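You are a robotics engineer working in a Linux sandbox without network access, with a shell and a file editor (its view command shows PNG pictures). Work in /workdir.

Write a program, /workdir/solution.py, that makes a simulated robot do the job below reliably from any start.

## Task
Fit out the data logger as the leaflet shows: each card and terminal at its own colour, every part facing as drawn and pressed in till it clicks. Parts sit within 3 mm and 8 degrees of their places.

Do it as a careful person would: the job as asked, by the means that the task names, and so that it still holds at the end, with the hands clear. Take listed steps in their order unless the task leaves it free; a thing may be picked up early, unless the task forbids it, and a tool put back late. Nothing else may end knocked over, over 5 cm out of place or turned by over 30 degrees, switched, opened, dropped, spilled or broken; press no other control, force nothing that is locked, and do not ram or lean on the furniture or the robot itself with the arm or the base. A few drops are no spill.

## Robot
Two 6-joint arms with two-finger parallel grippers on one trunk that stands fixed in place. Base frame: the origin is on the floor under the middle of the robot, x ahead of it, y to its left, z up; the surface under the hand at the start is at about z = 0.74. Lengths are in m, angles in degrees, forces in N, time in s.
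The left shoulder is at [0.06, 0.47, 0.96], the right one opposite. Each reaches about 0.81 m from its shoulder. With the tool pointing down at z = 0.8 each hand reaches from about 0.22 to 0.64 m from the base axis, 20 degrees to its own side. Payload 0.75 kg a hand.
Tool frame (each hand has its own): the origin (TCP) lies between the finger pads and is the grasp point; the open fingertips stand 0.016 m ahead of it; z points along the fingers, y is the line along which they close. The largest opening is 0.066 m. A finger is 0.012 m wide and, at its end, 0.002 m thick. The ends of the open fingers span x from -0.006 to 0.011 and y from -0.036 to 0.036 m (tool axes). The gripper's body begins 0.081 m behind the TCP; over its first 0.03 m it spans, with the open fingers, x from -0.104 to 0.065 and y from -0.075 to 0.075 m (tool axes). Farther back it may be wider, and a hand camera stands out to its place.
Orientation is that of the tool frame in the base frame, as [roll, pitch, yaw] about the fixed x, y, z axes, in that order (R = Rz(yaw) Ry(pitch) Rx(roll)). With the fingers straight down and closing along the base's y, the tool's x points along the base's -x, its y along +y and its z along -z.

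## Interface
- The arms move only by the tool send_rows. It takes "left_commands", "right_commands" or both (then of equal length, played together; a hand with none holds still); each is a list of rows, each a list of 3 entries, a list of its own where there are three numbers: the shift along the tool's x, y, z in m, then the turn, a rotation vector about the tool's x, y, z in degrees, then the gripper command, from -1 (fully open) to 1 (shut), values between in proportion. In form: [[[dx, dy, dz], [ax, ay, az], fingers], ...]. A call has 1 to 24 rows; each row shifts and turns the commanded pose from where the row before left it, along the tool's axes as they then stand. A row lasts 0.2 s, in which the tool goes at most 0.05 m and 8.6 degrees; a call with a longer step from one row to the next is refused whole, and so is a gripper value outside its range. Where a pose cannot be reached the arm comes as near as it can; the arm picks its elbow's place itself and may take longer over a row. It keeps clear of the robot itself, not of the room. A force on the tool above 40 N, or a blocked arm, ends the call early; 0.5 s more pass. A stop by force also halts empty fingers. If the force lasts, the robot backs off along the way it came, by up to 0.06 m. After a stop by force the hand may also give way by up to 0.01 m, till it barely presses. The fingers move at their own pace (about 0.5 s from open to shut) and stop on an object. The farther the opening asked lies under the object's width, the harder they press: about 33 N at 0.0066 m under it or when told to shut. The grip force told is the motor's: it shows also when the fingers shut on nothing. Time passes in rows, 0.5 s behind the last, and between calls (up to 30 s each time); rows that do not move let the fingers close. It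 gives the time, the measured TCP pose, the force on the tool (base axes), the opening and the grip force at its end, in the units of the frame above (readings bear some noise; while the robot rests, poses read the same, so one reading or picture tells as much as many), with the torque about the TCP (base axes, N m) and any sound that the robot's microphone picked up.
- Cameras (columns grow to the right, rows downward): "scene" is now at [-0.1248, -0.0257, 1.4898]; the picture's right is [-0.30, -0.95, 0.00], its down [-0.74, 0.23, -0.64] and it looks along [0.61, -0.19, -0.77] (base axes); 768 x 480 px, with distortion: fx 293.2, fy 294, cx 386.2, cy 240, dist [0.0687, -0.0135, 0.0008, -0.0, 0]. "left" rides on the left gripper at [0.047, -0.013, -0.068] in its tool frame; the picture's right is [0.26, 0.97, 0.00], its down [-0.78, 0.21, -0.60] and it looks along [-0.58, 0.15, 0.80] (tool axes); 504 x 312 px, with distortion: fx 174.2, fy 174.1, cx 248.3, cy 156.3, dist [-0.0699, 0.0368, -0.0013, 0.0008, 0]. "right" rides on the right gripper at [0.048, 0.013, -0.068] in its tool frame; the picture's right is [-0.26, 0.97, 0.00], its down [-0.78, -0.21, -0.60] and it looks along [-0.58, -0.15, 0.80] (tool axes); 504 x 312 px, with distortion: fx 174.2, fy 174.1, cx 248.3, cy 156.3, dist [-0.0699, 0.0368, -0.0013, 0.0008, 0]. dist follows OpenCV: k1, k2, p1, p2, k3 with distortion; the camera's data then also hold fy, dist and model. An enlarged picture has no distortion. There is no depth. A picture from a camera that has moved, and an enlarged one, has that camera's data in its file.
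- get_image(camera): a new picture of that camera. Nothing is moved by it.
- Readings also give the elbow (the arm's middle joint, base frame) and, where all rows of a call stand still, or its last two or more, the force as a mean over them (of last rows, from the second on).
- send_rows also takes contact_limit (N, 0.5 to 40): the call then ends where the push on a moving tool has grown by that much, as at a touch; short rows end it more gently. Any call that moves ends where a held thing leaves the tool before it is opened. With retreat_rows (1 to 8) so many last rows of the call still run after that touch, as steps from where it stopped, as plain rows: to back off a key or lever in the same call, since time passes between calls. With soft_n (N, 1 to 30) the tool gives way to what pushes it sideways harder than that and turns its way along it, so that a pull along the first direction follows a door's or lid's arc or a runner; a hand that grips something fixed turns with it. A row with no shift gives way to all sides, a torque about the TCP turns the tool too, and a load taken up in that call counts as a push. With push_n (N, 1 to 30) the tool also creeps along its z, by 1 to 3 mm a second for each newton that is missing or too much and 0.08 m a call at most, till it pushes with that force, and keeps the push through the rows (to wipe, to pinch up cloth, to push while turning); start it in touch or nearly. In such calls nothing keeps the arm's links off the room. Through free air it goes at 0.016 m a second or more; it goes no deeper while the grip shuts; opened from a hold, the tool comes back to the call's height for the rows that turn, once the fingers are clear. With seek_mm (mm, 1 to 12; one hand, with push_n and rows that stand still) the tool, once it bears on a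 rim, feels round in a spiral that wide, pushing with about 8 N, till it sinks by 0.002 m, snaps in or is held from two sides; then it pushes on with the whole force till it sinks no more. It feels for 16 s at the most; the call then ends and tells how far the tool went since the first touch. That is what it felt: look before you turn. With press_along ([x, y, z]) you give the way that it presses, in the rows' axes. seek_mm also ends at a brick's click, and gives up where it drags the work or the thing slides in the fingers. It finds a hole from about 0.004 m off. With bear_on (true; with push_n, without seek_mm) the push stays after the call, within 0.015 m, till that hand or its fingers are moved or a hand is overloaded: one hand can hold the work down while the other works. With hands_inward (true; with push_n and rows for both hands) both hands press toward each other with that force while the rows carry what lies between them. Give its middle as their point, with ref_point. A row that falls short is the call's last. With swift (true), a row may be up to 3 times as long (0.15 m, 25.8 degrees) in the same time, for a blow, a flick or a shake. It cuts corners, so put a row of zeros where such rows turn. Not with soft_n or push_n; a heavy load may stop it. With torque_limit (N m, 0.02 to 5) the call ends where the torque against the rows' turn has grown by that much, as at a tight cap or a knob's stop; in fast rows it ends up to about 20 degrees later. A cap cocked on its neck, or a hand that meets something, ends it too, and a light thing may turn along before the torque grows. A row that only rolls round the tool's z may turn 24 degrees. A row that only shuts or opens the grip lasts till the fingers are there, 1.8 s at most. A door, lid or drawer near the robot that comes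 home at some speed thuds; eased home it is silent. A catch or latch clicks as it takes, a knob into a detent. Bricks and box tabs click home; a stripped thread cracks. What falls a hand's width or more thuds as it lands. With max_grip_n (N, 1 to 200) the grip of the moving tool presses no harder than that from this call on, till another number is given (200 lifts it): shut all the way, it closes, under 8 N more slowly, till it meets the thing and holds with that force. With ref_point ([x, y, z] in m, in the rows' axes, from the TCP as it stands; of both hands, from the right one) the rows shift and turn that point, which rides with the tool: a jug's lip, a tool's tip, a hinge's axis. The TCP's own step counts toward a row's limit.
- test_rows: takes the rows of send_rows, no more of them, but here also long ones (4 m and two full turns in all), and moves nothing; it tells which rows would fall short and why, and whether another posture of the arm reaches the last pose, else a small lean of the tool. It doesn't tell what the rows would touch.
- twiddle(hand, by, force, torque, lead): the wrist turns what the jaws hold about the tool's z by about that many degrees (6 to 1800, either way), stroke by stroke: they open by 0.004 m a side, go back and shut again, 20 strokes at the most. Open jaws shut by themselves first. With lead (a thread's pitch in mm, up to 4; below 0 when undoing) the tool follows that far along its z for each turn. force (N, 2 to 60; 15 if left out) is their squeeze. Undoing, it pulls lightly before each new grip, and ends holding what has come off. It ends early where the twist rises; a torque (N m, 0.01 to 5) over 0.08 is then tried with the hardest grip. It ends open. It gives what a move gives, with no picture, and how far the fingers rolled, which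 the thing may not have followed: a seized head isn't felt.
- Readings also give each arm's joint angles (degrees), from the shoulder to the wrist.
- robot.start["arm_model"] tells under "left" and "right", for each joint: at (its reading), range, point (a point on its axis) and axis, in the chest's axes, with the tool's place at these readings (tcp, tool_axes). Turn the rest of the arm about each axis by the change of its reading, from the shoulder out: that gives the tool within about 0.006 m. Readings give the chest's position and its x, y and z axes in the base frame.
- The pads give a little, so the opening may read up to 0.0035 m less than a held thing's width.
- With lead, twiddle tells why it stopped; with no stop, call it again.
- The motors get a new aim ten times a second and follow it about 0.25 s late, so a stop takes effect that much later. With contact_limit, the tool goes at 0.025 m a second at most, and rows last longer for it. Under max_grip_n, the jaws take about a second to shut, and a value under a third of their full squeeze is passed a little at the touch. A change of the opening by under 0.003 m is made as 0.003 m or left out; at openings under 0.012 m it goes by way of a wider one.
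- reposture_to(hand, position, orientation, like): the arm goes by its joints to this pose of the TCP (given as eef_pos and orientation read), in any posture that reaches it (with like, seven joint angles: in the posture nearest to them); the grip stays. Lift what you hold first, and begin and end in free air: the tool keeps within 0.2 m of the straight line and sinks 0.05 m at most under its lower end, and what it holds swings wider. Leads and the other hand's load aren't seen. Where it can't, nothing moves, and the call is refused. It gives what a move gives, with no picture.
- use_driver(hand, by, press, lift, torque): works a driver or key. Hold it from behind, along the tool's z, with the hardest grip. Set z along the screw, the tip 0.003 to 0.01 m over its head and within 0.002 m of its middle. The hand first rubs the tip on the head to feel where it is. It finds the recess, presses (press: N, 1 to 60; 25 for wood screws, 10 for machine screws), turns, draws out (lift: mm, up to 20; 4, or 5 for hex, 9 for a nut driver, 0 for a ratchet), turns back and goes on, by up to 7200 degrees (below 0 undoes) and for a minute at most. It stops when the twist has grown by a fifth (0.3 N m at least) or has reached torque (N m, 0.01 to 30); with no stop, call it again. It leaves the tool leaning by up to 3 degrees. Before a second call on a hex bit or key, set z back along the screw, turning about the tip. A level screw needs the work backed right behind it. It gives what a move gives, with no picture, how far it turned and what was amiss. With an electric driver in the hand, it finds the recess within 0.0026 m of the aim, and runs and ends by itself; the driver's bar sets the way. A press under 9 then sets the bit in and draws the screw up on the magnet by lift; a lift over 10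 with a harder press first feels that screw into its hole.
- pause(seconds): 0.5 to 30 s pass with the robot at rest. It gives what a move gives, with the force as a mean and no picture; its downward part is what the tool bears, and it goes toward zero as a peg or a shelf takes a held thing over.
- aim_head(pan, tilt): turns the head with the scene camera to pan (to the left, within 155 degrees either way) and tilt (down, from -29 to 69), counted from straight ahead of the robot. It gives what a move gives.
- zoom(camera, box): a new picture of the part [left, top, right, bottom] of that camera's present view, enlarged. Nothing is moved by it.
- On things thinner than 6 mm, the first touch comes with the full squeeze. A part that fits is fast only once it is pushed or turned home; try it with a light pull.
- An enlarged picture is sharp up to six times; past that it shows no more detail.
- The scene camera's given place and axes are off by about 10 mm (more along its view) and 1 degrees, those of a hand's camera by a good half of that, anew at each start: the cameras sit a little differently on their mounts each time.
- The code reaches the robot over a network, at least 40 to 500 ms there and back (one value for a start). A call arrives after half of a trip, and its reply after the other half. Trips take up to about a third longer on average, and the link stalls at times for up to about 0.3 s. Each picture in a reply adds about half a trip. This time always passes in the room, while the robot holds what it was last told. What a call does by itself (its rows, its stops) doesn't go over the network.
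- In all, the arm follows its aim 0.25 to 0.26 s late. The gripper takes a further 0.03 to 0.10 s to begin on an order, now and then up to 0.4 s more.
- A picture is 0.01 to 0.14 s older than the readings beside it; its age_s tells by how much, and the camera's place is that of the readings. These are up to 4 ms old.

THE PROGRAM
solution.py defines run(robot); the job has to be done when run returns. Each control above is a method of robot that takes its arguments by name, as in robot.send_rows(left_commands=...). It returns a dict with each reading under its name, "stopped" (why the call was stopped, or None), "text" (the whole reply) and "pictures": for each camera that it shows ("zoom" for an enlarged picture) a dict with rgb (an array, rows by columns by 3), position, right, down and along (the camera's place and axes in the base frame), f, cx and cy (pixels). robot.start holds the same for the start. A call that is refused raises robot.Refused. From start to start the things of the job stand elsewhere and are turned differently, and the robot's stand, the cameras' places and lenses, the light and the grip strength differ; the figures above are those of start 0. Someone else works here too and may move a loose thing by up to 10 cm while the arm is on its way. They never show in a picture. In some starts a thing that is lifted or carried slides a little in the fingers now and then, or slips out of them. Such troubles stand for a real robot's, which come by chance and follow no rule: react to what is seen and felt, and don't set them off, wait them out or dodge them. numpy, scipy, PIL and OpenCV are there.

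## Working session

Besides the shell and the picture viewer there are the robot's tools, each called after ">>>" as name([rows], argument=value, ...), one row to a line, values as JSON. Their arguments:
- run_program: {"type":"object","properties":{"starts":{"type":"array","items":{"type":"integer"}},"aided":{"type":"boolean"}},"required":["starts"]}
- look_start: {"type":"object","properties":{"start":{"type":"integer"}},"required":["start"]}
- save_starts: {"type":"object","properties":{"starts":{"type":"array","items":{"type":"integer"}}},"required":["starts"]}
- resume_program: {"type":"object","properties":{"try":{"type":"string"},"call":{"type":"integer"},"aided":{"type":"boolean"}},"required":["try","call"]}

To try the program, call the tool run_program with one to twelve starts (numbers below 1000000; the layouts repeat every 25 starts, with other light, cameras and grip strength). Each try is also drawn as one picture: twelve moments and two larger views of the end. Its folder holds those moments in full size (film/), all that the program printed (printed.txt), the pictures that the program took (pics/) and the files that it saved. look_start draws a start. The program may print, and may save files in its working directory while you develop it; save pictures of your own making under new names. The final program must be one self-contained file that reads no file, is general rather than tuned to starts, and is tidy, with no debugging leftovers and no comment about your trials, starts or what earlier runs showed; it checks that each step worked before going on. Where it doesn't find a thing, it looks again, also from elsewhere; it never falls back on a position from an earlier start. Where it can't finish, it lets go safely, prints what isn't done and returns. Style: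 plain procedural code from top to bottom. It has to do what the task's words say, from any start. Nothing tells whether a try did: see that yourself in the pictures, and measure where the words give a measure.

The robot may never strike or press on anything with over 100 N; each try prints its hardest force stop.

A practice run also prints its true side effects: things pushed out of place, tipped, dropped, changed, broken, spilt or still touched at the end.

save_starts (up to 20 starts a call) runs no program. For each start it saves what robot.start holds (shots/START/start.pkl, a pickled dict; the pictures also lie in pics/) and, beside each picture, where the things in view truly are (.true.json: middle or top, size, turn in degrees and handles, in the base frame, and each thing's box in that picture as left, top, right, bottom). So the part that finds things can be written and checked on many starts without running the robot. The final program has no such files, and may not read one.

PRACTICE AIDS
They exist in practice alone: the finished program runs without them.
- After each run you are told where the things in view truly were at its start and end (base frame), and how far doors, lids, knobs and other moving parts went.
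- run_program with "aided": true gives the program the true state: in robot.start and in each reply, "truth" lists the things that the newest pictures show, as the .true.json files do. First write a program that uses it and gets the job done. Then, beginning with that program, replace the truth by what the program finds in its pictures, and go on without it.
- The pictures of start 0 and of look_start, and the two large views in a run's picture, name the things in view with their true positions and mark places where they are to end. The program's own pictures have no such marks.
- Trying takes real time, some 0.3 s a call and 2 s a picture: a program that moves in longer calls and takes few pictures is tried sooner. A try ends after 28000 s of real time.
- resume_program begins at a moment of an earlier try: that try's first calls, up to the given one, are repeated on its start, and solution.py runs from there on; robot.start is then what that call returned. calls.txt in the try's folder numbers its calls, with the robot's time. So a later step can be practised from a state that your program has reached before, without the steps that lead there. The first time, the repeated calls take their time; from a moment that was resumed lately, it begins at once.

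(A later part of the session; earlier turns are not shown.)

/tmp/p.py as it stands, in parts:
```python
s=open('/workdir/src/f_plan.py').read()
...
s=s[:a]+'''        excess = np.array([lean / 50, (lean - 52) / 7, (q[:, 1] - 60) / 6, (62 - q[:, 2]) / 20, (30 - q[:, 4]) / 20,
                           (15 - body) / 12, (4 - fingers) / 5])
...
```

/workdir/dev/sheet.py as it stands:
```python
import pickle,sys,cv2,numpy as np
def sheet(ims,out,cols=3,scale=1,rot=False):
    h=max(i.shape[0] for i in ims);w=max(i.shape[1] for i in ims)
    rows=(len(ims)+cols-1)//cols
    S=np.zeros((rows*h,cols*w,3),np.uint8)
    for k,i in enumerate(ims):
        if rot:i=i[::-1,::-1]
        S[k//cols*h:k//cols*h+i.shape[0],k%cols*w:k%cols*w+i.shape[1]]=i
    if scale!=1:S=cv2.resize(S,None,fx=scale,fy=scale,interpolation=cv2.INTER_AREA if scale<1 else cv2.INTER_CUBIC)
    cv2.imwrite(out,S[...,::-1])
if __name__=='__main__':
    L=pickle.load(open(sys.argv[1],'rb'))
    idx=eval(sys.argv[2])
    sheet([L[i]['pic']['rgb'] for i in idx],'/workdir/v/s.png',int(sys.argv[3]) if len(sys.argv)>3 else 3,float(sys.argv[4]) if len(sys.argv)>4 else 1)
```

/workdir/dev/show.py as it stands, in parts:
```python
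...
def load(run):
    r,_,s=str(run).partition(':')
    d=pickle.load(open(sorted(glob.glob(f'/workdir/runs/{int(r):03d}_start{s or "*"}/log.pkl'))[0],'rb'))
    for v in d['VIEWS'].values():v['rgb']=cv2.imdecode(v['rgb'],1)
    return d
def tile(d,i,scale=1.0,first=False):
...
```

>>> run_program(starts=[0,1,3,7])

```text
start 0: the program ran to its end; ended at 1907 s after 1307 calls; force stops 0; side effects: none; picture: runs/025_start0/film.png
truly, at the start (base frame, m): power card middle [0.543, 0.137, 0.785], turned -90.0 degrees; processor card middle [0.543, 0.217, 0.785], turned -90.0 degrees; input card middle [0.543, 0.097, 0.785], turned -90.0 degrees; memory card middle [0.543, 0.177, 0.785], turned -90.0 degrees; card retainer middle [0.563, -0.31, 0.753], turned -121.0 degrees; radio module middle [0.524, -0.189, 0.76], turned 52.0 degrees; two way terminal middle [0.266, -0.13, 0.746], turned -87.0 degrees; three way terminal middle [0.428, -0.148, 0.754], turned 142.0 degrees; four way terminal middle [0.443, -0.279, 0.754], turned 50.0 degrees; red work t-shirt middle [0.527, -0.512, 0.784], its own corners (two of the hem, then the upper outer ends) [[0.433, -0.52, 0.743], [0.537, -0.494, 0.742], [0.446, -0.637, 0.752], [0.459, -0.453, 0.741]], the middle of its top edge [0.636, -0.544, 0.744], 12% lying open; logger chassis middle [0.543, -0.045, 0.793], turned -90.0 degrees; logger assembly jig middle [0.535, -0.045, 0.755], turned -90.0 degrees; yellow bench cloth middle [0.738, 0.645, 0.764], its own corners [[0.802, 0.673, 0.742], [0.807, 0.585, 0.761], [0.679, 0.571, 0.754], [0.803, 0.756, 0.741]], 17% lying open
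truly, at the end (base frame, m): power card middle [0.565, 0.016, 0.807], turned -90.0 degrees; processor card middle [0.565, -0.012, 0.807], turned -90.0 degrees; input card middle [0.565, -0.039, 0.807], turned -90.0 degrees; memory card middle [0.565, -0.067, 0.808], turned -90.0 degrees; card retainer middle [0.589, -0.025, 0.836], turned -90.0 degrees; radio module middle [0.573, -0.121, 0.795], turned -90.0 degrees; two way terminal middle [0.495, 0.017, 0.782], turned -90.0 degrees; three way terminal middle [0.495, -0.027, 0.782], turned -90.0 degrees; four way terminal middle [0.495, -0.079, 0.782], turned -90.0 degrees; red work t-shirt middle [0.527, -0.512, 0.784], its own corners (two of the hem, then the upper outer ends) [[0.433, -0.52, 0.743], [0.537, -0.494, 0.742], [0.446, -0.637, 0.752], [0.459, -0.453, 0.741]], the middle of its top edge [0.636, -0.544, 0.744], 12% lying open
                                                                                                                                                                                                                                                                                                                                                                                                                                                                                                                                                                                                                                                                                                                                                                                                                                                                                                                                                                                                                                                                                                                                                                                                                                                                                                                                                                                                                                                                                                                                                 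                                                                                                                                                                                                                                                                                                                                                                                                                                                                                                                                                                                                                                                                                                                                                                                                                                                                                                                                                                                                     .
cpu 111 pictures 190 calls 1307 not done []

start 1: the program ran to its end; ended at 502 s after 379 calls; force stops 0; side effects: none; picture: runs/025_start1/film.png
truly, at the start (base frame, m): power card middle [0.543, 0.187, 0.785], turned -90.0 degrees; processor card middle [0.543, 0.267, 0.785], turned -90.0 degrees; input card middle [0.543, 0.147, 0.785], turned -90.0 degrees; memory card middle [0.543, 0.227, 0.785], turned -90.0 degrees; card retainer middle [0.652, -0.186, 0.753], turned -77.0 degrees; radio module middle [0.645, -0.318, 0.752], turned -79.0 degrees; two way terminal middle [0.435, -0.209, 0.754], turned -17.0 degrees; three way terminal middle [0.455, -0.064, 0.754], turned -84.0 degrees; four way terminal middle [0.438, -0.272, 0.754], turned 99.0 degrees; logger chassis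 middle [0.543, 0.005, 0.793], turned -90.0 degrees; logger assembly jig middle [0.535, 0.005, 0.755], turned -90.0 degrees; red work t-shirt middle [0.527, -0.462, 0.784], its own corners (two of the hem, then the upper outer ends) [[0.434, -0.47, 0.743], [0.537, -0.444, 0.742], [0.446, -0.587, 0.752], [0.459, -0.403, 0.741]], the middle of its top edge [0.636, -0.493, 0.744], 12% lying open
truly, at the end (base frame, m): power card middle [0.564, 0.067, 0.807], turned -90.0 degrees; processor card middle [0.564, 0.039, 0.807], turned -90.0 degrees; input card middle [0.564, 0.01, 0.808], turned -90.0 degrees; memory card middle [0.564, -0.017, 0.807], turned -90.0 degrees; card retainer middle [0.664, -0.186, 0.747], turned -92.0 degrees; radio module middle [0.645, -0.318, 0.752], turned -79.0 degrees; two way terminal middle [0.436, -0.209, 0.754], turned -17.0 degrees; three way terminal middle [0.455, -0.064, 0.754], turned -84.0 degrees; four way terminal middle [0.438, -0.272, 0.754], turned 99.0 degrees; red work t-shirt middle [0.527, -0.462, 0.784], its own corners (two of the hem, then the upper outer ends) [[0.434, -0.47, 0.743], [0.537, -0.444, 0.742], [0.446, -0.587, 0.752], [0.459, -0.403, 0.741]], the middle of its top edge [0.636, -0.493, 0.744], 12% lying open
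                                                                                                                                                                                                                                                                                                                                                                                                                                                                                                                                                                                                                                                                                                                                                                                                                                                                                                                                                                                                                                                                                                                                                                                                                                                                                                                                                                                                                                                                                                                                                                                                                                                                                                                                                                                                                                                                                                                                                                                                                                                                                                                                                                                                                                                                                                                                                                                                                                                          .
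cpu 114 pictures 74 calls 379 not done ['card retainer', 'radio module', 'two way terminal', 'three way terminal', 'four way terminal']

start 3: the program ran to its end; ended at 1871 s after 1500 calls; force stops 0; side effects: none; picture: runs/025_start3/film.png
truly, at the start (base frame, m): power card middle [0.543, 0.137, 0.785], turned -90.0 degrees; processor card middle [0.543, 0.217, 0.785], turned -90.0 degrees; input card middle [0.543, 0.097, 0.785], turned -90.0 degrees; memory card middle [0.543, 0.177, 0.785], turned -90.0 degrees; card retainer middle [0.597, -0.302, 0.753], turned -153.0 degrees; radio module middle [0.683, -0.072, 0.764], turned 4.0 degrees; two way terminal middle [0.453, -0.251, 0.754], turned 16.0 degrees; three way terminal middle [0.423, -0.215, 0.754], turned -102.0 degrees; four way terminal middle [0.43, -0.334, 0.754], turned -45.0 degrees; red work t-shirt middle [0.527, -0.512, 0.784], its own corners (two of the hem, then the upper outer ends) [[0.433, -0.52, 0.743], [0.537, -0.494, 0.742], [0.446, -0.637, 0.752], [0.459, -0.453, 0.741]], the middle of its top edge [0.636, -0.544, 0.744], 12% lying open; logger chassis middle [0.543, -0.045, 0.793], turned -90.0 degrees; logger assembly jig middle [0.535, -0.045, 0.755], turned -90.0 degrees
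truly, at the end (base frame, m): power card middle [0.535, 0.102, 0.763], turned 151.0 degrees; processor card middle [0.562, -0.003, 0.807], turned -90.0 degrees; input card middle [0.559, 0.027, 0.813], turned -90.0 degrees; memory card middle [0.562, -0.058, 0.808], turned -90.0 degrees; card retainer middle [0.597, -0.294, 0.753], turned -153.0 degrees; radio module middle [0.683, -0.072, 0.764], turned 4.0 degrees; two way terminal middle [0.453, -0.243, 0.754], turned 16.0 degrees; three way terminal middle [0.423, -0.207, 0.754], turned -102.0 degrees; four way terminal middle [0.43, -0.325, 0.754], turned -45.0 degrees; red work t-shirt middle [0.527, -0.512, 0.784], its own corners (two of the hem, then the upper outer ends) [[0.433, -0.52, 0.743], [0.537, -0.494, 0.742], [0.446, -0.637, 0.752], [0.459, -0.453, 0.741]], the middle of its top edge [0.636, -0.544, 0.744], 12% lying open
                                                                                                                                                                                                                                                                                                                                                                                                                                                                                                                                                                                                                                                                                                                                                                                                                                                                                                                                                                                                                                                                                                                                                                                                                                                                                                                                                                                                                                                                                                                                                   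                                                                                                                                                                                                                                                                                                                                                                                                                                                                                                                                                                                                                                                                                                                                                                                                                                                                         .
cpu 276 pictures 271 calls 1501 not done ['input card', 'power card', 'card retainer', 'radio module', 'two way terminal', 'three way terminal', 'four way terminal']

start 7: the program ran to its end; ended at 2032 s after 1500 calls; force stops 0; side effects: logger three is still touched; picture: runs/025_start7/film.png
truly, at the start (base frame, m): power card middle [0.543, 0.087, 0.785], turned -90.0 degrees; processor card middle [0.543, 0.167, 0.785], turned -90.0 degrees; input card middle [0.543, 0.047, 0.785], turned -90.0 degrees; memory card middle [0.543, 0.127, 0.785], turned -90.0 degrees; card retainer middle [0.535, -0.362, 0.753], turned 88.0 degrees; radio module middle [0.565, -0.238, 0.76], turned 56.0 degrees; two way terminal middle [0.449, -0.347, 0.754], turned 19.0 degrees; three way terminal middle [0.505, -0.264, 0.754], turned -70.0 degrees; four way terminal middle [0.404, -0.391, 0.751], turned 68.0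 degrees; red work t-shirt middle [0.527, -0.562, 0.784], its own corners (two of the hem, then the upper outer ends) [[0.433, -0.57, 0.743], [0.537, -0.544, 0.742], [0.446, -0.687, 0.752], [0.459, -0.503, 0.741]], the middle of its top edge [0.636, -0.594, 0.744], 12% lying open; logger chassis middle [0.543, -0.095, 0.793], turned -90.0 degrees; logger assembly jig middle [0.535, -0.095, 0.755], turned -90.0 degrees
truly, at the end (base frame, m): power card middle [0.56, -0.034, 0.808], turned -90.0 degrees; processor card middle [0.56, -0.061, 0.808], turned -89.0 degrees; input card middle [0.56, -0.09, 0.807], turned -89.0 degrees; memory card middle [0.561, -0.118, 0.807], turned -89.0 degrees; card retainer middle [0.594, -0.075, 0.835], turned -80.0 degrees; radio module middle [0.569, -0.172, 0.795], turned -91.0 degrees; two way terminal middle [0.489, -0.035, 0.782], turned -89.0 degrees; three way terminal middle [0.49, -0.079, 0.797], turned -89.0 degrees; four way terminal middle [0.399, -0.391, 0.75], turned 74.0 degrees; logger chassis middle [0.54, -0.096, 0.793], turned -89.0 degrees; logger assembly jig middle [0.532, -0.096, 0.755], turned -89.0 degrees; data logger leaflet middle [0.785, -0.018, 0.873], turned -86.0 degrees
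                                                                                                                                                                                                                                                                                                                                                                                                                                                                                                                                                                                                                                                                                                                                                                                                                                                                                                                                                                                                                                                                                                                                                                                                                                                                                                                                                                                                                                                                                                                                                                                                                                                                                                                                                                                                                                                                                                                                                                                                                                                                                                                                                                                                                                                                                                                                                                                                                                                                                                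             .
cpu 184 pictures 249 calls 1501 not done ['three way terminal', 'four way terminal']
```

```bash
cd /workdir; cat > dev/pr.sh <<'E'
#!/bin/bash
# pr.sh RUNDIR from to : compact log
grep -v "^    sink\|^    slide\|travel\|bearings\|chassis alone\|twins\|  held\|^   *\.$" /workdir/runs/$1/printed.txt | sed -e 's/; the commanded pose is now the measured one//; s/stopped in row [0-9]* (\(left\|right\) hand): //; s/  */ /g; s/\[ /[/g; s/ \]/]/g' | cut -c1-150 | sed -n "${2:-1},${3:-9999}p"
E
dev/pr.sh 025_start0 | grep -v "scores\|gripped\|^ *\[[0-9]*\] *found\|at grip\|seen" | sed -n 1,175p
```

```text
 mount left [-3.9 5.7 10.8 -0.2 0.1 0.2] 0.93
 mount right [-0.9 8.4 -9.2 -0.1 0. -0.] 0.93
 [0] [1] chassis [542.2 -55.5 750.1] [-0.3 0.2 -0.6] 0.67
 found memory card 0.66 [542.6 169.6 795.6] [-0. -0. -0.] True inf
 found two way terminal 0.77 [266.4 -135.4 746.2] [2. -91. 2.] False 1.3
 found power card 0.73 [541.5 129.6 796.4] [0. 0. -1.] True inf
 found three way terminal 0.79 [427.7 -154.7 754.1] [40. -84. 40.] False 0.0
 found input card 0.68 [541.4 90. 796.] [1. -0. 0.] True inf
 found radio module 0.74 [531.2 -187.3 760.3] [-41. -102. 102.] False inf
 found processor card 0.74 [542.7 209.7 796.1] [-0. -0. -1.] True inf
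 found card retainer 0.78 [561.6 -318. 753.] [0. -0. -31.] False inf
 found four way terminal 0.63 [441.3 -285.6 754.2] [103. -38. 104.] False 8.1
== memory card
-- call 30 cpu 49
 found memory card 0.66 [542.8 169.7 795.2] [-0. 0. -0.] True inf
 plan memory card 11.3 1.1 0 [564. -19. 776.]
 left tips [-8. 0. 62.] closing [0. -1. 0.] along [0.74 -0.01 -0.67] [0.74 -0.01 -0.67] x up 0.74
 slid 26.7 of 27.7 effort 1.3 [2.9 -2.7 -3.] [-0.1 -0.9]
 misfit [2.6 51.3] [-0.2 -1.4 -0.]
 misfit [1.8 26.5] [0.8 0.3 -0.1]
 at rim [1.3 -2.3] [0.1 0.3 0.1]
 sunk to [2.1 18.4]
 slid -19.0 of -18.4 effort 0.8 [2.2 -3.2 0.8] [-0.8 1.2]
 misfit [1.2 -2.1] [0.6 0.4 0.2]
-- call 98 cpu 52
 found memory card 0.5 [557.1 -19.1 820.6] [1. -0. -0.] True inf
 plan memory card 2.6 1.5 0 home
 right tips [-1. 0. 62.] closing [0. -1. 0.] along [0.67 0.01 -0.74] [0.67 -0.01 -0.74] x up 0.67
 slid 30.4 of 27.7 effort 0 [2. 1.9 -1.4] [3.4 2.2]
 misfit [2.2 54.1] [-0.2 -0.5 -0.5]
 misfit [2.3 31.4] [0.1 2. -0.2]
 at rim [2. -0.] [-0.1 -0.3 0.1]
 sunk to [1.8 22.2]
 heard snap
 slid -20.6 of -22.2 effort 6.2 [-0.3 -0.1 7.4] [0.8 -1.1]
== input card
-- call 176 cpu 55
 found input card 0.69 [541.3 90. 796.5] [1. -0. 0.] True inf
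 plan input card 10.2 2.6 0 home
 left tips [-12. 0. 66.] closing [-1. 0. 0.] along [0.01 -0.8 -0.6] [-0.01 -0.81 -0.59] x up 0.8
 slid 27.0 of 27.7 effort 4.1 [3.7 -1.9 -3.5] [0.7 -1.5]
 misfit [3.4 51.2] [2.7 -0.6 -0.2]
 misfit [1.9 30.6] [0.4 0.2 -0.8]
 at rim [1.8 -1.1] [0.5 0.6 -0.5]
 sunk to [0.8 20.8]
 slid -12.1 of -20.8 effort 10.3 [2.1 -1.4 15.9] [0.3 -1.]
 misfit [0.6 6.6] [0.5 0.4 0.3]
 slid -6.6 of -14.6 effort 30.5 [9.7 -8. 35.2] [1.6 0.]
-- call 255 cpu 58
 found input card 0.66 [562.5 -48.3 818.3] [1. -0. -0.] True inf
 heard snap
 touched right [0.4 1.8 0.5] [0.43 0.25 -0.87]
 slid -2.0 of -7.5 effort 33.4 [-2.4 -0.8 31.4] [0.5 1.5]
== processor card
-- call 294 cpu 59
 found processor card 0.76 [542.9 209.5 796.3] [-0. -0. -1.] True inf
 plan processor card 5.3 1.7 0 home
 left tips [-18. 0. 62.] closing [0. -1. 0.] along [0.75 -0.01 -0.67] [0.74 -0.01 -0.67] x up 0.75
 slid 28.2 of 27.7 effort 2.2 [1.5 -1.3 -2.2] [-0.9 -0.7]
 misfit [3.7 52.1] [-1.2 2.5 -0.3]
 misfit [1.9 29.5] [1.9 1.2 0.3]
 at rim [1.7 -1.3] [1.7 0.6 0.9]
 sunk to [1.5 23.4]
 slid -18.5 of -23.4 effort 9.7 [-9.7 11.4 12.5] [-1.4 -0.1]
 misfit [1.8 7.] [2.1 0.8 0.3]
 heard snap
 slid -6.5 of -15.0 effort 12.6 [-2.9 3.4 12.3] [0.8 1.]
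== power card
-- call 373 cpu 62
 found power card 0.74 [540.9 129.6 796.9] [-0. 0. -1.] True inf
 plan power card 4.2 1.7 0 home
 left tips [-18. 0. 62.] closing [0. -1. 0.] along [0.74 -0.01 -0.67] [0.74 -0.01 -0.67] x up 0.74
 slid 28.0 of 27.7 effort 1.5 [2.1 -0.6 -3.7] [0.5 -0.7]
 misfit [4.1 49.1] [-0. 2.4 0.1]
 misfit [1.9 30.1] [0.9 1.5 -0.3]
 at rim [1.4 -1.4] [0.9 0.7 0.5]
 sunk to [1.3 23.6]
 slid -19.1 of -23.6 effort 8.3 [-4.8 6.5 10.] [-0.8 1.3]
 misfit [2. 4.2] [1.1 0.6 -0.7]
 heard snap
 slid -4.2 of -12.2 effort 9.5 [2.4 -2.4 10.] [0.6 0.9]
== card retainer
-- call 447 cpu 65
 found card retainer 0.78 [562.5 -318.5 752.7] [0. -0. -31.] False inf
 plan card retainer 10.9 0.0 0 [320. 0. 740.]
 right tips [0. 0. 5.] closing [-1. 0. 0.] along [0.01 0. -1.] [0. 0. -1.] x up -0.0
 misfit [2.4 26.] [-0.1 0.1 0.1]
 down [0.7 -0.4] [-3.6 -6.6 7.4]
-- call 484 cpu 66
 found card retainer 0.76 [320.1 -2. 746.1] [-1. 1. -1.] False inf
 plan card retainer 5.6 1.7 0 home
 right tips [0. -54. 5.] closing [-1. 0. 0.] along [-0. 0.74 -0.68] [0.01 0.74 -0.67] x up -0.74
 misfit [5.3 27.4] [-5.1 -0.6 -0.4]
 misfit [1.3 5.9] [-2.8 0. 0.3]
 at rim [1.3 -1.3] [-2.8 0. 0.3]
 sunk to [1.1 3.9]
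 slid -7.9 of -3.9 effort 0 [1. 0.2 4.5] [-0.5 -0.5]
 misfit [0.3 -1.9] [-0.9 -0.4 0.2]
-- call 530 cpu 69
 found card retainer 0.8 [590.1 -33.7 836.6] [-1. -0. -1.] True inf
 touched right [1.6 1.1 1.1] [0.56 0.32 -0.77]
 heard snap
 slid -1.3 of -8.1 effort 7.3 [-0.8 -0.8 8.3] [0.9 0.9]
== radio module
-- call 552 cpu 70
 found radio module 0.75 [531.8 -187.6 760.4] [-40. -102. 102.] False inf
 plan radio module 2.3 1.1 0 home
 right tips [0. 0. 12.] closing [1. 0. 0.] along [0.51 0.54 -0.67] [0.01 0.67 -0.74] x up -0.74
 misfit [2.8 24.8] [-1.8 1.6 0.7]
 down [1. -0.7] [-5. -3.1 7.5]
-- call 591 cpu 71
 found radio module 0.74 [534.9 -190. 760.1] [-40. -101. 102.] False inf
 plan radio module 2.3 1.1 0 home
 right tips [0. 0. 13.] closing [-1. 0. 0.] along [0.5 0.53 -0.68] [0.01 0.67 -0.74] x up 0.73
 misfit [1.4 27.1] [-0.3 -0.8 0.1]
 down [1.4 -0.4] [-1.8 -1.5 8.]
-- call 631 cpu 73
 found radio module 0.75 [539.4 -191.3 760.1] [-41. -103. 101.] False inf
 found radio module 0.78 [538.5 -190.1 760.3] [-42. -102. 101.] False inf
 plan radio module 4.2 3.1 0 home
 right tips [0. 0. 12.] closing [1. 0. 0.] along [0.53 0.54 -0.66] [0.01 0.67 -0.74] x up -0.75
 misfit [0.8 27.2] [-0.9 0.3 -0.3]
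 down [2. 0.2] [-1.4 -0.8 6.1]
-- call 672 cpu 76
 found radio module 0.75 [544. -191.9 760.3] [-41. -103. 102.] False inf
 plan radio module 4.6 3.2 0 home
 right tips [0. 0. 12.] closing [-1. 0. 0.] along [0.47 0.49 -0.73] [0.01 0.74 -0.67] x up 0.68
 misfit [1.4 32.3] [1.6 -0.1 0.2]
 misfit [1.5 13.6] [0.4 0.1 0.6]
 at rim [0.6 0.8] [-0.1 0.3 0.5]
 sunk to [1. 2.5]
 slid -0.3 of -2.5 effort 8.6 [-0.8 -0.2 8.8] [0.6 -0.2]
 misfit [0.8 1.9] [0.7 0.7 -0.]
 heard snap
 slid -0.7 of -9.9 effort 14.1 [3.2 1.2 15.8] [-0.9 1.6]
== two way terminal
-- call 732 cpu 79
 found two way terminal 0.76 [266.4 -135.4 746.2] [-125. -3. -127.] False 0.4
 plan two way terminal 12.8 0.1 0 [334. -240. 746.]
 right tips [0. 0. 14.] closing [0. 1. 0.] along [-0.2 -0. -0.98] [0.1 -0.18 -0.98] x up 0.2
 misfit [3.2 31.9] [-0.5 -1.3 -0.3]
 down [1.1 -0.9] [-2.1 -2.1 8.2]
-- call 780 cpu 82
 found two way terminal 0.79 [344.5 -251.2 746.1] [91. -52. 92.] False 12.7
 plan two way terminal 7.7 0.8 0 [330. -60. 740.]
 right tips [0. 0. 14.] closing [0. -1. -0.] along [-0.34 0.58 -0.75] [0. 0.74 -0.67] x up 0.67
 misfit [3.4 29.] [4.9 -0.3 0.4]
 down [1.3 0.1] [-1.3 -0.7 5.2]
-- call 825 cpu 83
 found two way terminal 0.76 [330.6 -60.3 751.6] [-0. -1. -91.] False 22.6
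 plan two way terminal 1.0 0.4 0 home
 left tips [0. 0. 14.] closing [0. -1. 0.] along [-0.01 -0.51 -0.86] [0.5 -0. -0.87] x up 0.51
 refused left [57. 47. 69. -0. 44. 5.] [56. 47. 56. -32. 57. -111.] it found no way there; nothing moved
 misfit [1.4 28.9] [-2.6 0.3 -0.6]
 down [1.4 6.] [0. 1.3 4.8]
-- call 877 cpu 85
 found two way terminal 0.72 [323.7 -59.8 751.8] [-1. -1. -93.] False 21.1
 plan two way terminal 1.1 0.4 0 home
 left tips [0. 0. 14.] closing [0. 1. 0.] along [-0.02 -0.52 -0.86] [0.5 -0. -0.87] x up -0.52
 misfit [5.2 34.1] [0.6 1.2 0.3]
 misfit [2.4 13.1] [0.6 1.2 0.1]
 at rim [1.7 -0.1] [0.6 0.6 0.1]
 sunk to [1.6 7.5]
 slid -6.2 of -7.5 effort 8.1 [0. -3. 11.7] [0.7 1.4]
 misfit [1.6 2.] [1. 1. 0.4]
 heard snap
 slid -1.9 of -10.0 effort 12.6 [5.1 -5.7 12.] [0.2 0.]
== three way terminal
-- call 940 cpu 87
 found three way terminal 0.79 [428.4 -155. 754.3] [40. -84. 40.] False 0.0
 plan three way terminal 12.5 0.0 0 [334. -240. 746.]
 right tips [0. 0. 14.] closing [0. -1. -0.] along [0.01 -0. -1.] [0. -0. -1.] x up -0.0
 misfit [3.8 29.7] [-0.1 0.1 -0.]
 down [0.4 -0.] [-2.2 -2.3 14.6]
-- call 986 cpu 92
```

```bash
cd /workdir; grep -n "travel" runs/025_start0/printed.txt | sed -n 25,42p | cut -c1-130; grep -n -A22 "slid -12.1 of" runs/025_start0/printed.txt | cut -c1-150; dev/pr.sh 025_start1 | sed -n '/== card retainer/,$p' | grep -v scores | head -40
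```

```text
510:  travel right [  45.   32.  114.   93.   34. -131.] lift [0. 0.] short 0
525:  travel right [ 24.  58.  41.  47.  68. -83.] lift [0. 5.] short 0
550:  travel right [ -0. -18. 114.  -3.  86.  -2.] lift [5. 0.] short 0
554:  travel right [  43.   50.   53.  -15.   39. -162.] lift [0. 0.] short 0
573:  travel right [ -1. -18. 114.  -2.  85.  -3.] lift [0. 0.] short 0
580:  travel right [  26.   34.  106.  104.   18. -124.] lift [0. 0.] short 0
596:  travel right [22. 54. 58. 45. 62. 89.] lift [ 0. 11.] short 31.1
597:  travel right [  26.   35.  105.  107.   19. -127.] lift [0. 0.] short 0
614:  travel right [ -1. -18. 114.  -2.  86.  -3.] lift [0. 0.] short 0
620:  travel right [ 25.  34. 106. 103.  19.  57.] lift [0. 0.] short 0
638:  travel right [ 22.  55.  57.  44.  62. -91.] lift [20.  5.] short 31.7
639:  travel right [ 25.  36. 105. 107.  20.  53.] lift [0. 0.] short 0
654:  travel right [ -1. -18. 114.  -2.  86.  -3.] lift [ 0. 11.] short 0
658:  travel right [31. 15. 88. -2. 80. -1.] lift [0. 0.] short 0
662:  travel right [ -1. -18. 115.  -2.  85.  -2.] lift [0. 0.] short 0
665:  travel right [  25.   35.  105.  110.   20. -129.] lift [0. 0.] short 0
680:  travel right [22. 54. 58. 44. 61. 89.] lift [ 0. 32.] short 35.5
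681:  travel right [  25.   36.  105.  115.   20. -134.] lift [0. 0.] short 0
245:  slid -12.1 of -20.8 effort 10.3 [ 2.1 -1.4 15.9] [ 0.3 -1. ]
246- [135]  bearings left [ 0.2 -0.3  0.9  0.2  0.  -0.2] 0.55 prior [1.1 0.9 1.6 0.3 0.4 0.3]
247-  chassis alone [ 0.4 -0.6  1.5  0.5  0.  -0.2]
248- [136]  held [-0.2 -0.   0.   0.5 -0.4  0.2] 0.76
249-  misfit [0.6 6.6] [0.5 0.4 0.3]
250-    slide 0.0 [ 1.8 -0.1 -0. ] [-0.   0.2 -0.1] [-10.8   9.2   6.8]
251-    slide 3.0 [ 1.6  0.3 -1.9] [-0.  -0.2  0.1] [ 5.7 -1.9  9.3]
252-    slide 3.5 [ 1.6  0.2 -2.1] [-0.  -0.3  0.1] [ 5.8 -1.5 11.3]
253-    slide 6.3 [ 1.4  0.6 -2.6] [ 0.2 -0.4  0. ] [ 7.7 -4.8 12.6]
254-    slide 8.6 [ 1.6  0.4 -3.6] [ 0.5 -0.4  0.1] [-4.5  2.9 13.6]
255-    slide 10.4 [ 2.   0.1 -4. ] [ 0.5 -0.1  0.2] [ 4.6 -2.  18. ]
256-    slide 12.9 [ 1.8  0.3 -4.2] [ 0.7 -0.4  0.2] [ 7.3 -5.6 18.3]
257-    slide 15.5 [ 2.   0.2 -5.1] [ 0.9 -0.4  0.2] [-9.2  6.9 22.1]
258-    slide 17.3 [ 1.6  0.2 -5.4] [ 1.  -1.   0.1] [ 7.9 -6.5 25.1]
259-    slide 20.0 [ 1.5  0.1 -5.8] [ 1.1 -1.1  0.1] [ 9.1 -5.3 27.7]
260-    slide 22.4 [ 1.5  0.1 -6. ] [ 1.2 -1.1  0.1] [ 0.1  0.  29.6]
261-    slide 25.2 [ 1.9  0.1 -6.1] [ 1.2 -1.2  0.1] [ 4.6 -4.1 33.1]
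262-    slide 28.1 [ 1.6  0.  -6.6] [ 1.3 -1.6  0.1] [ 9.7 -8.  35.2]
263-  slid -6.6 of -14.6 effort 30.5 [ 9.7 -8.  35.2] [1.6 0. ]
264-  travel left [ -2. -23. 119.  -4.  82.  -1.] lift [0. 0.] short 0
265--- call 255 cpu 58
266- [137]  scores input card [0.66]
267-  found input card 0.66 [562.5 -48.3 818.3] [ 1. -0. -0.] True inf
== card retainer
-- call 334 cpu 60
 found card retainer 0.76 [656.9 -190.4 753.] [-0. 0. -166.] False inf
 plan card retainer 17.4 6.8 -42 [330. 60. 740.]
 right tips [0. 0. 5.] closing [-1. 0. 0.] along [-0.14 0.57 -0.81] [0. 0.59 -0.81] x up 0.59
 [125] seen [5.7 -7.9 2.2 -0.9 -0.3 -1.7] [0.87] 0.83
 at grip [-0.3 0.4 0.5] [0.3 -0.8 -0.7]
 width 0.0
-- call 358 cpu 61
 found card retainer 0.58 [654.9 -186.8 760.3] [1. 88. -18.] False inf
 plan card retainer inf inf 0 home
== card retainer
-- call 367 cpu 89
 found card retainer 0.48 [655.3 -185.9 759.9] [1. 88. -18.] False inf
 plan card retainer inf inf 0 home
Not done: card retainer, radio module, two way terminal, three way terminal, four way terminal
cpu 114 pictures 74 calls 379 not done ['card retainer', 'radio module', 'two way terminal', 'three way terminal', 'four way terminal']
```

```bash
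cd /workdir; dev/pr.sh 025_start3 | sed -n '/== memory/,$p' | grep -v "scores\|gripped\|seen" | head -120
```

```text
== memory card
-- call 30 cpu 49
 found memory card 0.67 [540.8 175.4 795.5] [0. -0. 0.] True inf
 plan memory card 11.5 0.9 0 [564. 15. 776.]
 left tips [-1. 0. 62.] closing [0. -1. 0.] along [0.75 0. -0.67] [0.74 0. -0.67] x up 0.75
 at grip [-0.4 -0.3 -0.1] [0.5 0.9 0.5]
 slid 28.9 of 27.7 effort 2.8 [1.9 -2.1 -3.1] [2.2 1.2]
 misfit [3.5 51.8] [0.4 3.5 0.6]
 misfit [0.4 26.8] [0.3 0.7 -0.2]
 at rim [1.1 -1.2] [0. 0.1 -0.1]
 sunk to [0.5 17.8]
 slid -21.4 of -17.8 effort 0 [1.3 -2. 0.3] [-0.5 0.5]
 misfit [0.6 -3.3] [-0.2 -0.5 0.5]
-- call 103 cpu 52
 found memory card 0.67 [557.6 14.6 819.7] [-0. -1. 0.] True inf
 plan memory card 3.8 2.2 0 home
 right tips [-8. 0. 62.] closing [0. -1. 0.] along [0.76 0. -0.65] [0.74 0. -0.67] x up 0.76
 at grip [0.2 -0.8 -0.1] [-0.3 0.2 -0.3]
 slid 29.4 of 27.7 effort 0 [6.7 9.2 -0.9] [3.3 1.6]
 misfit [2.8 51.9] [-0. 1. -0.]
 misfit [2. 33.3] [0.6 -0.1 -0.]
 at rim [1.2 -0.9] [-0.2 -0. 0.3]
 sunk to [1.3 21.2]
 slid -20.6 of -21.2 effort 6.2 [-3.7 -3.2 8.6] [0.6 -0.4]
 misfit [0.3 1.6] [-0.6 0.3 0.1]
 heard snap
 slid -0.6 of -9.6 effort 2.2 [-10. -9.8 8.5] [-0.6 -1.1]
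== input card
-- call 179 cpu 55
 found input card 0.68 [540.5 95.5 796.2] [1. -0. 0.] True inf
 plan input card 12.4 0.9 0 [564. 15. 776.]
 left tips [-1. 0. 62.] closing [0. -1. 0.] along [0.75 0.01 -0.66] [0.74 0. -0.67] x up 0.75
 at grip [0.1 2.1 -1.6] [1. 0.5 1.1]
 slid 28.1 of 27.7 effort 2.2 [1.8 -1.9 -3.2] [0.7 -1.2]
 misfit [3.6 54.4] [-0.8 -1.2 -0.3]
 misfit [1. 27.6] [0.1 1.3 0.2]
 at rim [1.3 -0.9] [1. 0.5 0.4]
 sunk to [1.7 16.1]
 slid -16.3 of -16.1 effort 1.2 [-3.9 6. 2.8] [-1.6 -0.6]
 misfit [0.8 -2.5] [1.4 -0.2 0.5]
-- call 252 cpu 58
 found input card 0.67 [558. 14.4 819.4] [1. -0. 0.] True inf
 plan input card 4.8 2.3 0 home
 right tips [-18. 0. 62.] closing [0. -1. 0.] along [0.75 0.02 -0.67] [0.74 0. -0.67] x up 0.75
 at grip [-0.1 -0.2 0.8] [-0.8 0.6 -0.8]
 slid 33.0 of 27.7 effort 0 [0.2 -0.2 -2.4] [2.5 0.6]
 misfit [3.3 43.4] [0.1 3.1 0.3]
 misfit [1.2 31.5] [0.5 -0.2 0.8]
 at rim [0.5 1.7] [0.5 -0.7 0.7]
 sunk to [2.3 23.5]
 slid -0.3 of -23.5 effort 8.7 [-3.5 -4.7 10.1] [0.8 1.4]
 misfit [5.7 23.8] [0.3 0.5 1.9]
 slid 5.4 of 4.9 effort 0 [-2.8 -3.2 -1.4] [1.2 -0.1]
 misfit [2.2 34.3] [0.2 0.5 -0.1]
 at rim [0.7 0.7] [0.8 -0.2 0.7]
 sunk to [5.5 23.6]
 slid -0.4 of -23.6 effort 8.5 [0.6 0.9 8.7] [0.1 -0.6]
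 misfit [4.9 23.7] [2.1 0.4 2.4]
 slid 4.3 of 5.0 effort 3.4 [1.4 2.8 -3.7] [0.8 -1.3]
 misfit [1.8 31.1] [1. 1.4 2.]
 at rim [0.4 2.3] [-0.3 0.1 -0.]
 sunk to [1.9 23.7]
 slid -0.1 of -23.7 effort 8.8 [-1.6 -3. 9.2] [0.3 -0.2]
 misfit [4.8 23.9] [1.2 0.1 -0.3]
 slid 6.7 of 4.8 effort 0.7 [0. 1.3 -2.4] [1.3 0.5]
 misfit [7.1 31.2] [1.4 -0. -0.3]
 misfit [1.9 30.3] [0. 1.1 -0.2]
 at rim [0.8 1.6] [0.3 0. 0.3]
 sunk to [4.8 23.5]
 slid -0.3 of -23.5 effort 8.6 [-2.5 -4. 8.] [0.8 -0.4]
 misfit [6.5 23.4] [1.5 0.6 2.2]
 slid 7.9 of 5.3 effort 0 [2.4 3.2 -3.4] [3.4 -1.2]
 misfit [2.1 33.6] [0.3 -0.3 -0.4]
 at rim [0.8 1.8] [-0.2 0. -0.3]
 sunk to [2.4 23.4]
 slid -0.1 of -23.4 effort 8.9 [-0.3 -1.6 8.7] [1.1 0.9]
 misfit [7.3 23.4] [-0.4 0.6 1.1]
 slid 4.9 of 5.3 effort 0 [-2.4 -2.7 -1.] [1.2 0.2]
 misfit [5.1 46.7] [1.4 -0. 0.1]
 misfit [2.5 28.] [-0.2 0. -0.3]
 at rim [0.4 2.2] [0. 0.1 -0.3]
 sunk to [2.3 18.1]
 slid -0.5 of -18.1 effort 8.4 [4. 6.3 11.1] [0.8 0.9]
 misfit [4.7 18.7] [-0.5 -0.5 -0.1]
 slid 5.7 of 6.3 effort 0 [-3.7 -6.2 0.7] [0.3 -0.9]
 misfit [4. 25.3] [-1.2 -0.2 -0.4]
 misfit [4.1 25.7] [-1.1 -0.2 -0.4]
 at rim [1.4 -2.3] [-0.4 1. -0.5]
 sunk to [1.5 18.2]
 slid -0.3 of -18.2 effort 8.7 [-0.8 -0.2 6.8] [-0.6 -0.4]
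 misfit [3.6 20.3] [0.5 -0.1 0.3]
 slid 9.5 of 4.7 effort 0 [1.3 0.8 -2.8] [1.8 -0.2]
 misfit [1.5 29.9] [-0.3 -0.1 -0.2]
 at rim [0.4 -0.4] [-0.3 0.4 -0.2]
 sunk to [2.9 18.5]
 slid -20.9 of -18.5 effort 0 [-4.4 -8. 2.] [-3.1 1.1]
 misfit [6.9 -1.2] [0.6 0. 0.]
 slid 30.7 of 26.2 effort 0.5 [4.2 6.2 -3.6] [3.8 -0.9]
 misfit [1.8 27.1] [-0.6 0.7 -0.4]
 at rim [0.7 1.4] [-0.1 0.1 -0.3]
 sunk to [2.8 18.3]
 slid -0.3 of -18.3 effort 8.7 [0. 0.7 7.3] [0.5 -1.1]
 misfit [3.1 18.9] [1.6 0.1 0.5]
 slid 6.4 of 6.1 effort 0 [-2.5 -3.3 -1.6] [0.5 -0.5]
 misfit [3. 25.8] [1.6 0.3 0.]
 at rim [3.6 13.8] [0.5 -0.2 0.3]
 sunk to [2.8 17.7]
 slid -6.6 of -17.7 effort 9.5 [-3.9 -2.9 12.7] [-3.5 3.5]
 misfit [5.8 11.5] [-2.5 -5.5 -0.4]
 slid 14.6 of 13.5 effort 3.5 [3.5 5.3 -3.2] [2.1 -0.9]
-- call 611 cpu 69
 found input card 0.43 [668.3 49.2 763.3] [-1. -87. -102.] False inf
 plan input card inf inf 0 home
== processor card
-- call 657 cpu 189
 found processor card 0.75 [539.7 215.2 796.8] [0. 0. 0.] True inf
 plan processor card 5.3 1.4 0 home
 left tips [-8. 0. 62.] closing [0. -1. 0.] along [0.81 0. -0.59] [0.81 0. -0.59] x up 0.81
 at grip [-0.2 -0.6 0.9] [0.1 -0. 0.]
 slid 27.9 of 27.7 effort 0.5 [4.4 -2. -4.5] [1. 1.3]
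```

```bash
cd /workdir; awk '/-- call 252/{f=1} f{print; n++} n>88{exit}' runs/025_start3/printed.txt | sed 's/  */ /g' | cut -c1-140 | tail -62; cat dev/show.py | head -30; cat dev/z.py | head -30
```

```text
 slide 3.3 [ 0.7 -0.2 24.5] [ 0.1 -0.4 -0.2] [ 0.5 0.4 -1.9]
 slide 2.6 [-0.2 -0.7 23.9] [-0.3 -0.1 -0. ] [ 0.9 0.7 -2.9]
 slide 6.1 [ 2.5 0.6 33. ] [ 0.1 -1.3 0.1] [ 0.2 -0.2 -2.4]
 slid 33.0 of 27.7 effort 0 [ 0.2 -0.2 -2.4] [2.5 0.6]
 travel right [ 51. 45. 64. -43. 51. -103.] lift [0. 0.] short 0
 [115] bearings right [ 0.3 0.4 -0.7 0.1 0.1 -0. ] 0.63 prior [1.7 2.1 2.8 0.6 0.5 0.5]
 [116] [117] held [-1.2 -0.1 -0. 0.8 -2.6 -0.5] 0.77
 misfit [ 3.3 43.4] [0.1 3.1 0.3]
 sink [3.5 2.7] [-2.1 -2.1 3.5] [0.3 1.7 1. ] [ 6.1 7.2 -0.9] [ 0.2 -2.4 0. -0.2 -0.2 0. ]
 sink [3.2 1. ] [-2.6 -0.9 1.5] [0.8 1. 1.3] [ 4.2 5.3 -2.4] [ 0.2 -2.1 -0.6 -0.3 0.2 -0. ]
 sink [1.5 4.3] [ 0.2 -0.7 4.3] [1.2 0.1 1. ] [ 5.4 7.7 -2.2] [ 0.2 -2. -0.2 -0.2 -0.2 -0.1]
 sink [1.8 3.6] [-1. 1. 3.8] [ 1.3 -0.3 1. ] [-1.1 -2.4 1.6] [ 0.2 -0.4 -0.5 -0.3 0.1 -0.2]
 sink [2.2 0.9] [-0.6 -1.5 1.2] [ 0.7 -0.4 0.8] [-2.5 -4.8 1.6] [ 0.2 -0.5 -0.4 -0.5 -0.2 0.1]
 sink [ 1.2 -0.9] [-0.4 -0.3 -0.6] [ 0.8 -0.3 1. ] [-2.3 -4.4 0.5] [ 0.3 -0.5 -0.5 -0.7 -0. 0.4]
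 sink [ 1.5 -1.9] [-0.3 -0.8 -1.5] [ 0.7 -0.4 0.8] [-3.2 -5. 1.3] [ 0.3 -0.6 -0.4 -0.8 -0.1 0.5]
 [118] bearings right [-0.1 -0.5 -0. 0.5 0.2 0.1] 0.65 prior [1.3 1.6 1.7 0.7 0.5 0.4]
 chassis alone [-0.5 0.3 0.1 -0.2 -0.3 -0.1]
 [119] held [ 0. 0. -0.2 0.1 -0.2 0.1] 0.78
 misfit [ 1.2 31.5] [ 0.5 -0.2 0.8]
 sink [1.9 4.8] [-0.2 -1.3 5. ] [ 0.5 -0.3 0.8] [-1.8 -2. 2.4] [ 0.3 -0.4 -0.5 -0.9 -0.1 0.8]
 sink [1.7 2.8] [-0.2 -1.2 3.1] [ 0.4 -0.4 0.6] [-3.8 -3.4 2.7] [ 0.3 -0.3 -0.4 -1. -0.4 1. ]
 sink [2. 2.] [0.5 1.7 2.5] [ 1.1 -0.7 0.6] [-1. -1.1 2. ] [ 0.2 -0.4 -0.4 -0.7 -0.1 0.3]
 sink [0.9 0.7] [0.8 0. 1.4] [ 0.6 -0.9 0.5] [-0.8 -2.5 1.6] [ 0.2 -0.5 -0.4 -0.2 -0.1 -0.1]
 sink [0.5 0.2] [0.3 0. 0.8] [ 0.5 -0.7 0.7] [-2.7 -3.5 1.2] [ 0.1 -0.5 -0.4 -0.1 -0.2 -0. ]
 at rim [0.5 1.7] [ 0.5 -0.7 0.7]
 sink [1.8 5.5] [0.2 1.4 6. ] [ 0.8 -0.8 0.8] [0.7 0.2 1.9] [ 0.1 -0.3 -0.4 -0.2 -0. 0. ]
 sink [1.4 3.2] [-0.1 1. 3.7] [ 0.6 -0.6 0.8] [-1.6 -1.9 2.3] [ 0.1 -0.3 -0.3 -0.3 -0.2 0.3]
 sink [2.3 2.9] [0.6 1.8 3.6] [ 0.6 -0.9 0.9] [-1.5 -0.8 4.4] [ 0. -0.2 -0.4 0. -0.2 0.1]
 sink [2.3 2.8] [0.8 1.7 3.6] [ 0.5 -1. 1. ] [-3.4 -3.3 5.1] [ 0. 0. -0.5 0.1 -0.1 0.2]
 sunk to [ 2.3 23.5]
 slide 0.0 [ 0.1 -0. 0. ] [-0.1 0. 0. ] [-4.8 -4.6 6.1]
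 slide 3.0 [ 0.9 1.2 -0.1] [-0. -0.4 0.3] [-1. -1.7 7.4]
 slide 5.8 [ 0.8 1.4 -0.3] [-0.1 -0.4 0.5] [-3.5 -4.7 10.1]
 slid -0.3 of -23.5 effort 8.7 [-3.5 -4.7 10.1] [0.8 1.4]
 [120] bearings right [ 0.7 0.1 0.4 0.1 0.2 -0. ] 0.61 prior [1. 1.4 1.3 0.7 0.5 0.4]
 chassis alone [-0.5 0.5 -0.1 -0.3 -0.3 -0.2]
 [121] [122] held [-0.2 0. 0. 0.1 -1.8 -0.5] 0.76
 misfit [ 5.7 23.8] [0.3 0.5 1.9]
 slide 0.0 [ 1.2 -0.1 5.4] [ 0.1 -0.2 -0.1] [-2.8 -3.2 -1.4]
 slid 5.4 of 4.9 effort 0 [-2.8 -3.2 -1.4] [ 1.2 -0.1]
 sink [5. 0.2] [2.5 3.8 0.3] [0.4 0.3 1.1] [ 3.7 4.4 -3.6] [ 0.3 -2.4 -0.2 -0.5 0.4 0.5]
 sink [1.6 0.1] [0.7 1.2 0.3] [-0.1 0.4 0.5] [ 3.9 4.8 -2.7] [ 0.3 -2.3 -0.3 -0.4 0.4 0.7]
 sink [0.6 0.1] [-0.4 -0.4 0.4] [-0.1 0.5 -0. ] [ 3.4 3.5 -3.2] [ 0.2 -2.3 -0.3 -0.4 -0. 0.6]
 [123] bearings right [ 0.6 -0.7 -0.3 0.2 0.4 0.1] 0.64 prior [0.9 1.2 1.2 0.6 0.4 0.4]
 chassis alone [-0.6 0.3 0.3 -0.3 -0.4 -0.1]
 [124] held [ 0. -0. -0. 0.1 0. 0.2] 0.76
 misfit [ 2.2 34.3] [ 0.2 0.5 -0.1]
 sink [1.5 4.4] [-1.4 -0. 4.6] [ 0.4 0.5 -0.2] [ 5.9 8.2 -3.1] [ 0.1 -2.3 0.1 -0.7 -0. 0.3]
 sink [1.6 3. ] [-1.5 -0.6 3.1] [0.1 0.2 0.2] [ 4.7 8.1 -2.1] [-0.1 -2.2 0.2 -0.6 -0.6 0.4]
 sink [ 2.2 -0.1] [-2.1 0.1 0. ] [0.4 0.1 0.6] [ 6. 8.2 -3.3] [-0.2 -2.2 -0.2 -0.3 -0.3 0. ]
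 sink [2. 0.] [-1.9 0.3 0.1] [0.3 0. 0.7] [ 6.5 8.2 -2.4] [-0.3 -2.2 -0.1 -0.4 -0.6 0.2]
 sink [ 1.1 -0.5] [ 0.7 -0.2 -0.5] [0.8 0. 0.8] [ 5. 7.1 -3.4] [-0.1 -2.2 -0.2 -0.4 -0. 0.2]
 sink [ 1.1 -1.1] [ 0.4 -0.5 -1. ] [0.9 0.1 0.6] [ 2.8 5.7 -2.6] [ 0.1 -2.2 -0.2 -0.6 0.1 0.2]
 sink [2.4 0.5] [ 1.4 -1.5 0.7] [ 0.7 -0.3 0.6] [ 3.8 3.8 -2. ] [ 0.2 -2.1 -0.3 -0.2 0. -0. ]
 sink [1.8 0.8] [ 1.5 -0.4 1. ] [ 0.8 -0.3 0.7] [ 3.1 3.3 -2.8] [ 0.2 -2.1 -0.2 -0.2 0. -0. ]
 sink [ 0.7 -0.8] [-0.3 -0.1 -0.7] [ 0.8 -0.2 0.7] [ 4.5 5.3 -3.1] [ 0.2 -2.1 -0.4 0. 0.2 -0.4]
 at rim [0.7 0.7] [ 0.8 -0.2 0.7]
 sink [1.1 4.9] [-0.5 -0.3 5. ] [ 0.5 -0.1 1. ] [ 2.5 2.9 -2.2] [ 0. -2.1 -0.1 -0.3 -0.4 0.4]
 sink [3.4 3.2] [-1.2 2.6 3.3] [ 1.2 -0.1 1.4] [ 2.8 4.3 -2.4] [-0.1 -2. -0.2 -0.2 0.1 -0.1]
 sink [2.9 3.3] [-1.2 2. 3.4] [ 1.2 -0.1 1.3] [ 2.6 3.5 -1.3] [-0.2 -2. 0.1 -0.4 -0.5 0.3]
 sink [4.5 3. ] [-0.8 3.5 3.4] [ 1.4 -0.4 2. ] [ 4.7 6.6 -0.2] [-0.2 -1.8 -0.1 -0. -0.1 0.3]
 sink [4.9 3. ] [-0.6 3.8 3.4] [ 1.5 -0.5 2.1] [4. 5.3 0.3] [-0.2 -1.7 0.1 -0. -0.3 0.4]
import pickle,sys,glob,cv2,numpy as np
from sheet import sheet
def load(run):
    r,_,s=str(run).partition(':')
    d=pickle.load(open(sorted(glob.glob(f'/workdir/runs/{int(r):03d}_start{s or "*"}/log.pkl'))[0],'rb'))
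    for v in d['VIEWS'].values():v['rgb']=cv2.imdecode(v['rgb'],1)
    return d
def tile(d,i,scale=1.0,first=False):
    l=d['LOG'][i];out=[]
    for v in l['views']:
        im=d['VIEWS'][v['id']]['rgb'];s=scale*504/im.shape[1]*1.3
        im=cv2.resize(im,None,fx=s,fy=s,interpolation=cv2.INTER_CUBIC)
        for key,col in(('uv0',(0,255,255)),('uv',(255,0,255)))[0 if first else 1:]:
            for u,w in (v[key]+.5)*s-.5:cv2.circle(im,(int(u*16),int(w*16)),10,col,-1,cv2.LINE_AA,4)
        cv2.putText(im,f"{i} {l['by']} {l['r']['score']:.2f}",(4,16),0,.5,(255,255,0),1,cv2.LINE_AA);out.append(im)
    return out
if __name__=='__main__':
    d=load(sys.argv[1]);idx=eval(sys.argv[2]);cols=int(sys.argv[3]) if len(sys.argv)>3 else 3
    sheet(sum((tile(d,i,float(sys.argv[4]) if len(sys.argv)>4 else 1,len(sys.argv)>5) for i in idx),[]),'/workdir/v/s.png',cols)
# z.py RUN:START "[idx]" cols zoom : crops round the fitted thing
from show import *
d=load(sys.argv[1]);ims=[];Z=float(sys.argv[4]) if len(sys.argv)>4 else 4
for i in eval(sys.argv[2]):
    l=d['LOG'][i];v=l['views'][0];im=d['VIEWS'][v['id']]['rgb']
    c=(v['uv'].min(0)+v['uv'].max(0))/2 if len(v['uv']) else np.array(im.shape[1::-1])/2
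    W,H=420,420;M=np.array([[Z,0,W/2-Z*c[0]],[0,Z,H/2-Z*c[1]]])
    a=cv2.warpAffine(im,M,(W,H),flags=cv2.INTER_CUBIC)
    if len(sys.argv)>5: ims.append(a.copy())
    for u,w in v['uv']*Z+M[:,2]:cv2.circle(a,(int(u*16),int(w*16)),14,(255,0,255),-1,cv2.LINE_AA,4)
    cv2.putText(a,f"{i} {l['by']} {l['r']['score']:.2f}",(4,16),0,.5,(255,255,0),1,cv2.LINE_AA);ims.append(a)
sheet(ims,'/workdir/v/s.png',int(sys.argv[3]))
```

```bash
cd /workdir/dev; python3 - <<'E'
from show import *
d=load('25:3')
ims=[]
for i in (118,119,120,122):
    l=d['LOG'][i];v=l['views'][0];im=d['VIEWS'][v['id']]['rgb'];print(im.shape)
    ims+=tile(d,i,1.15)
sheet(ims,'/workdir/v/s.png',2)
E
```

```text
(313, 504, 3)
(313, 504, 3)
(313, 504, 3)
(313, 504, 3)
```

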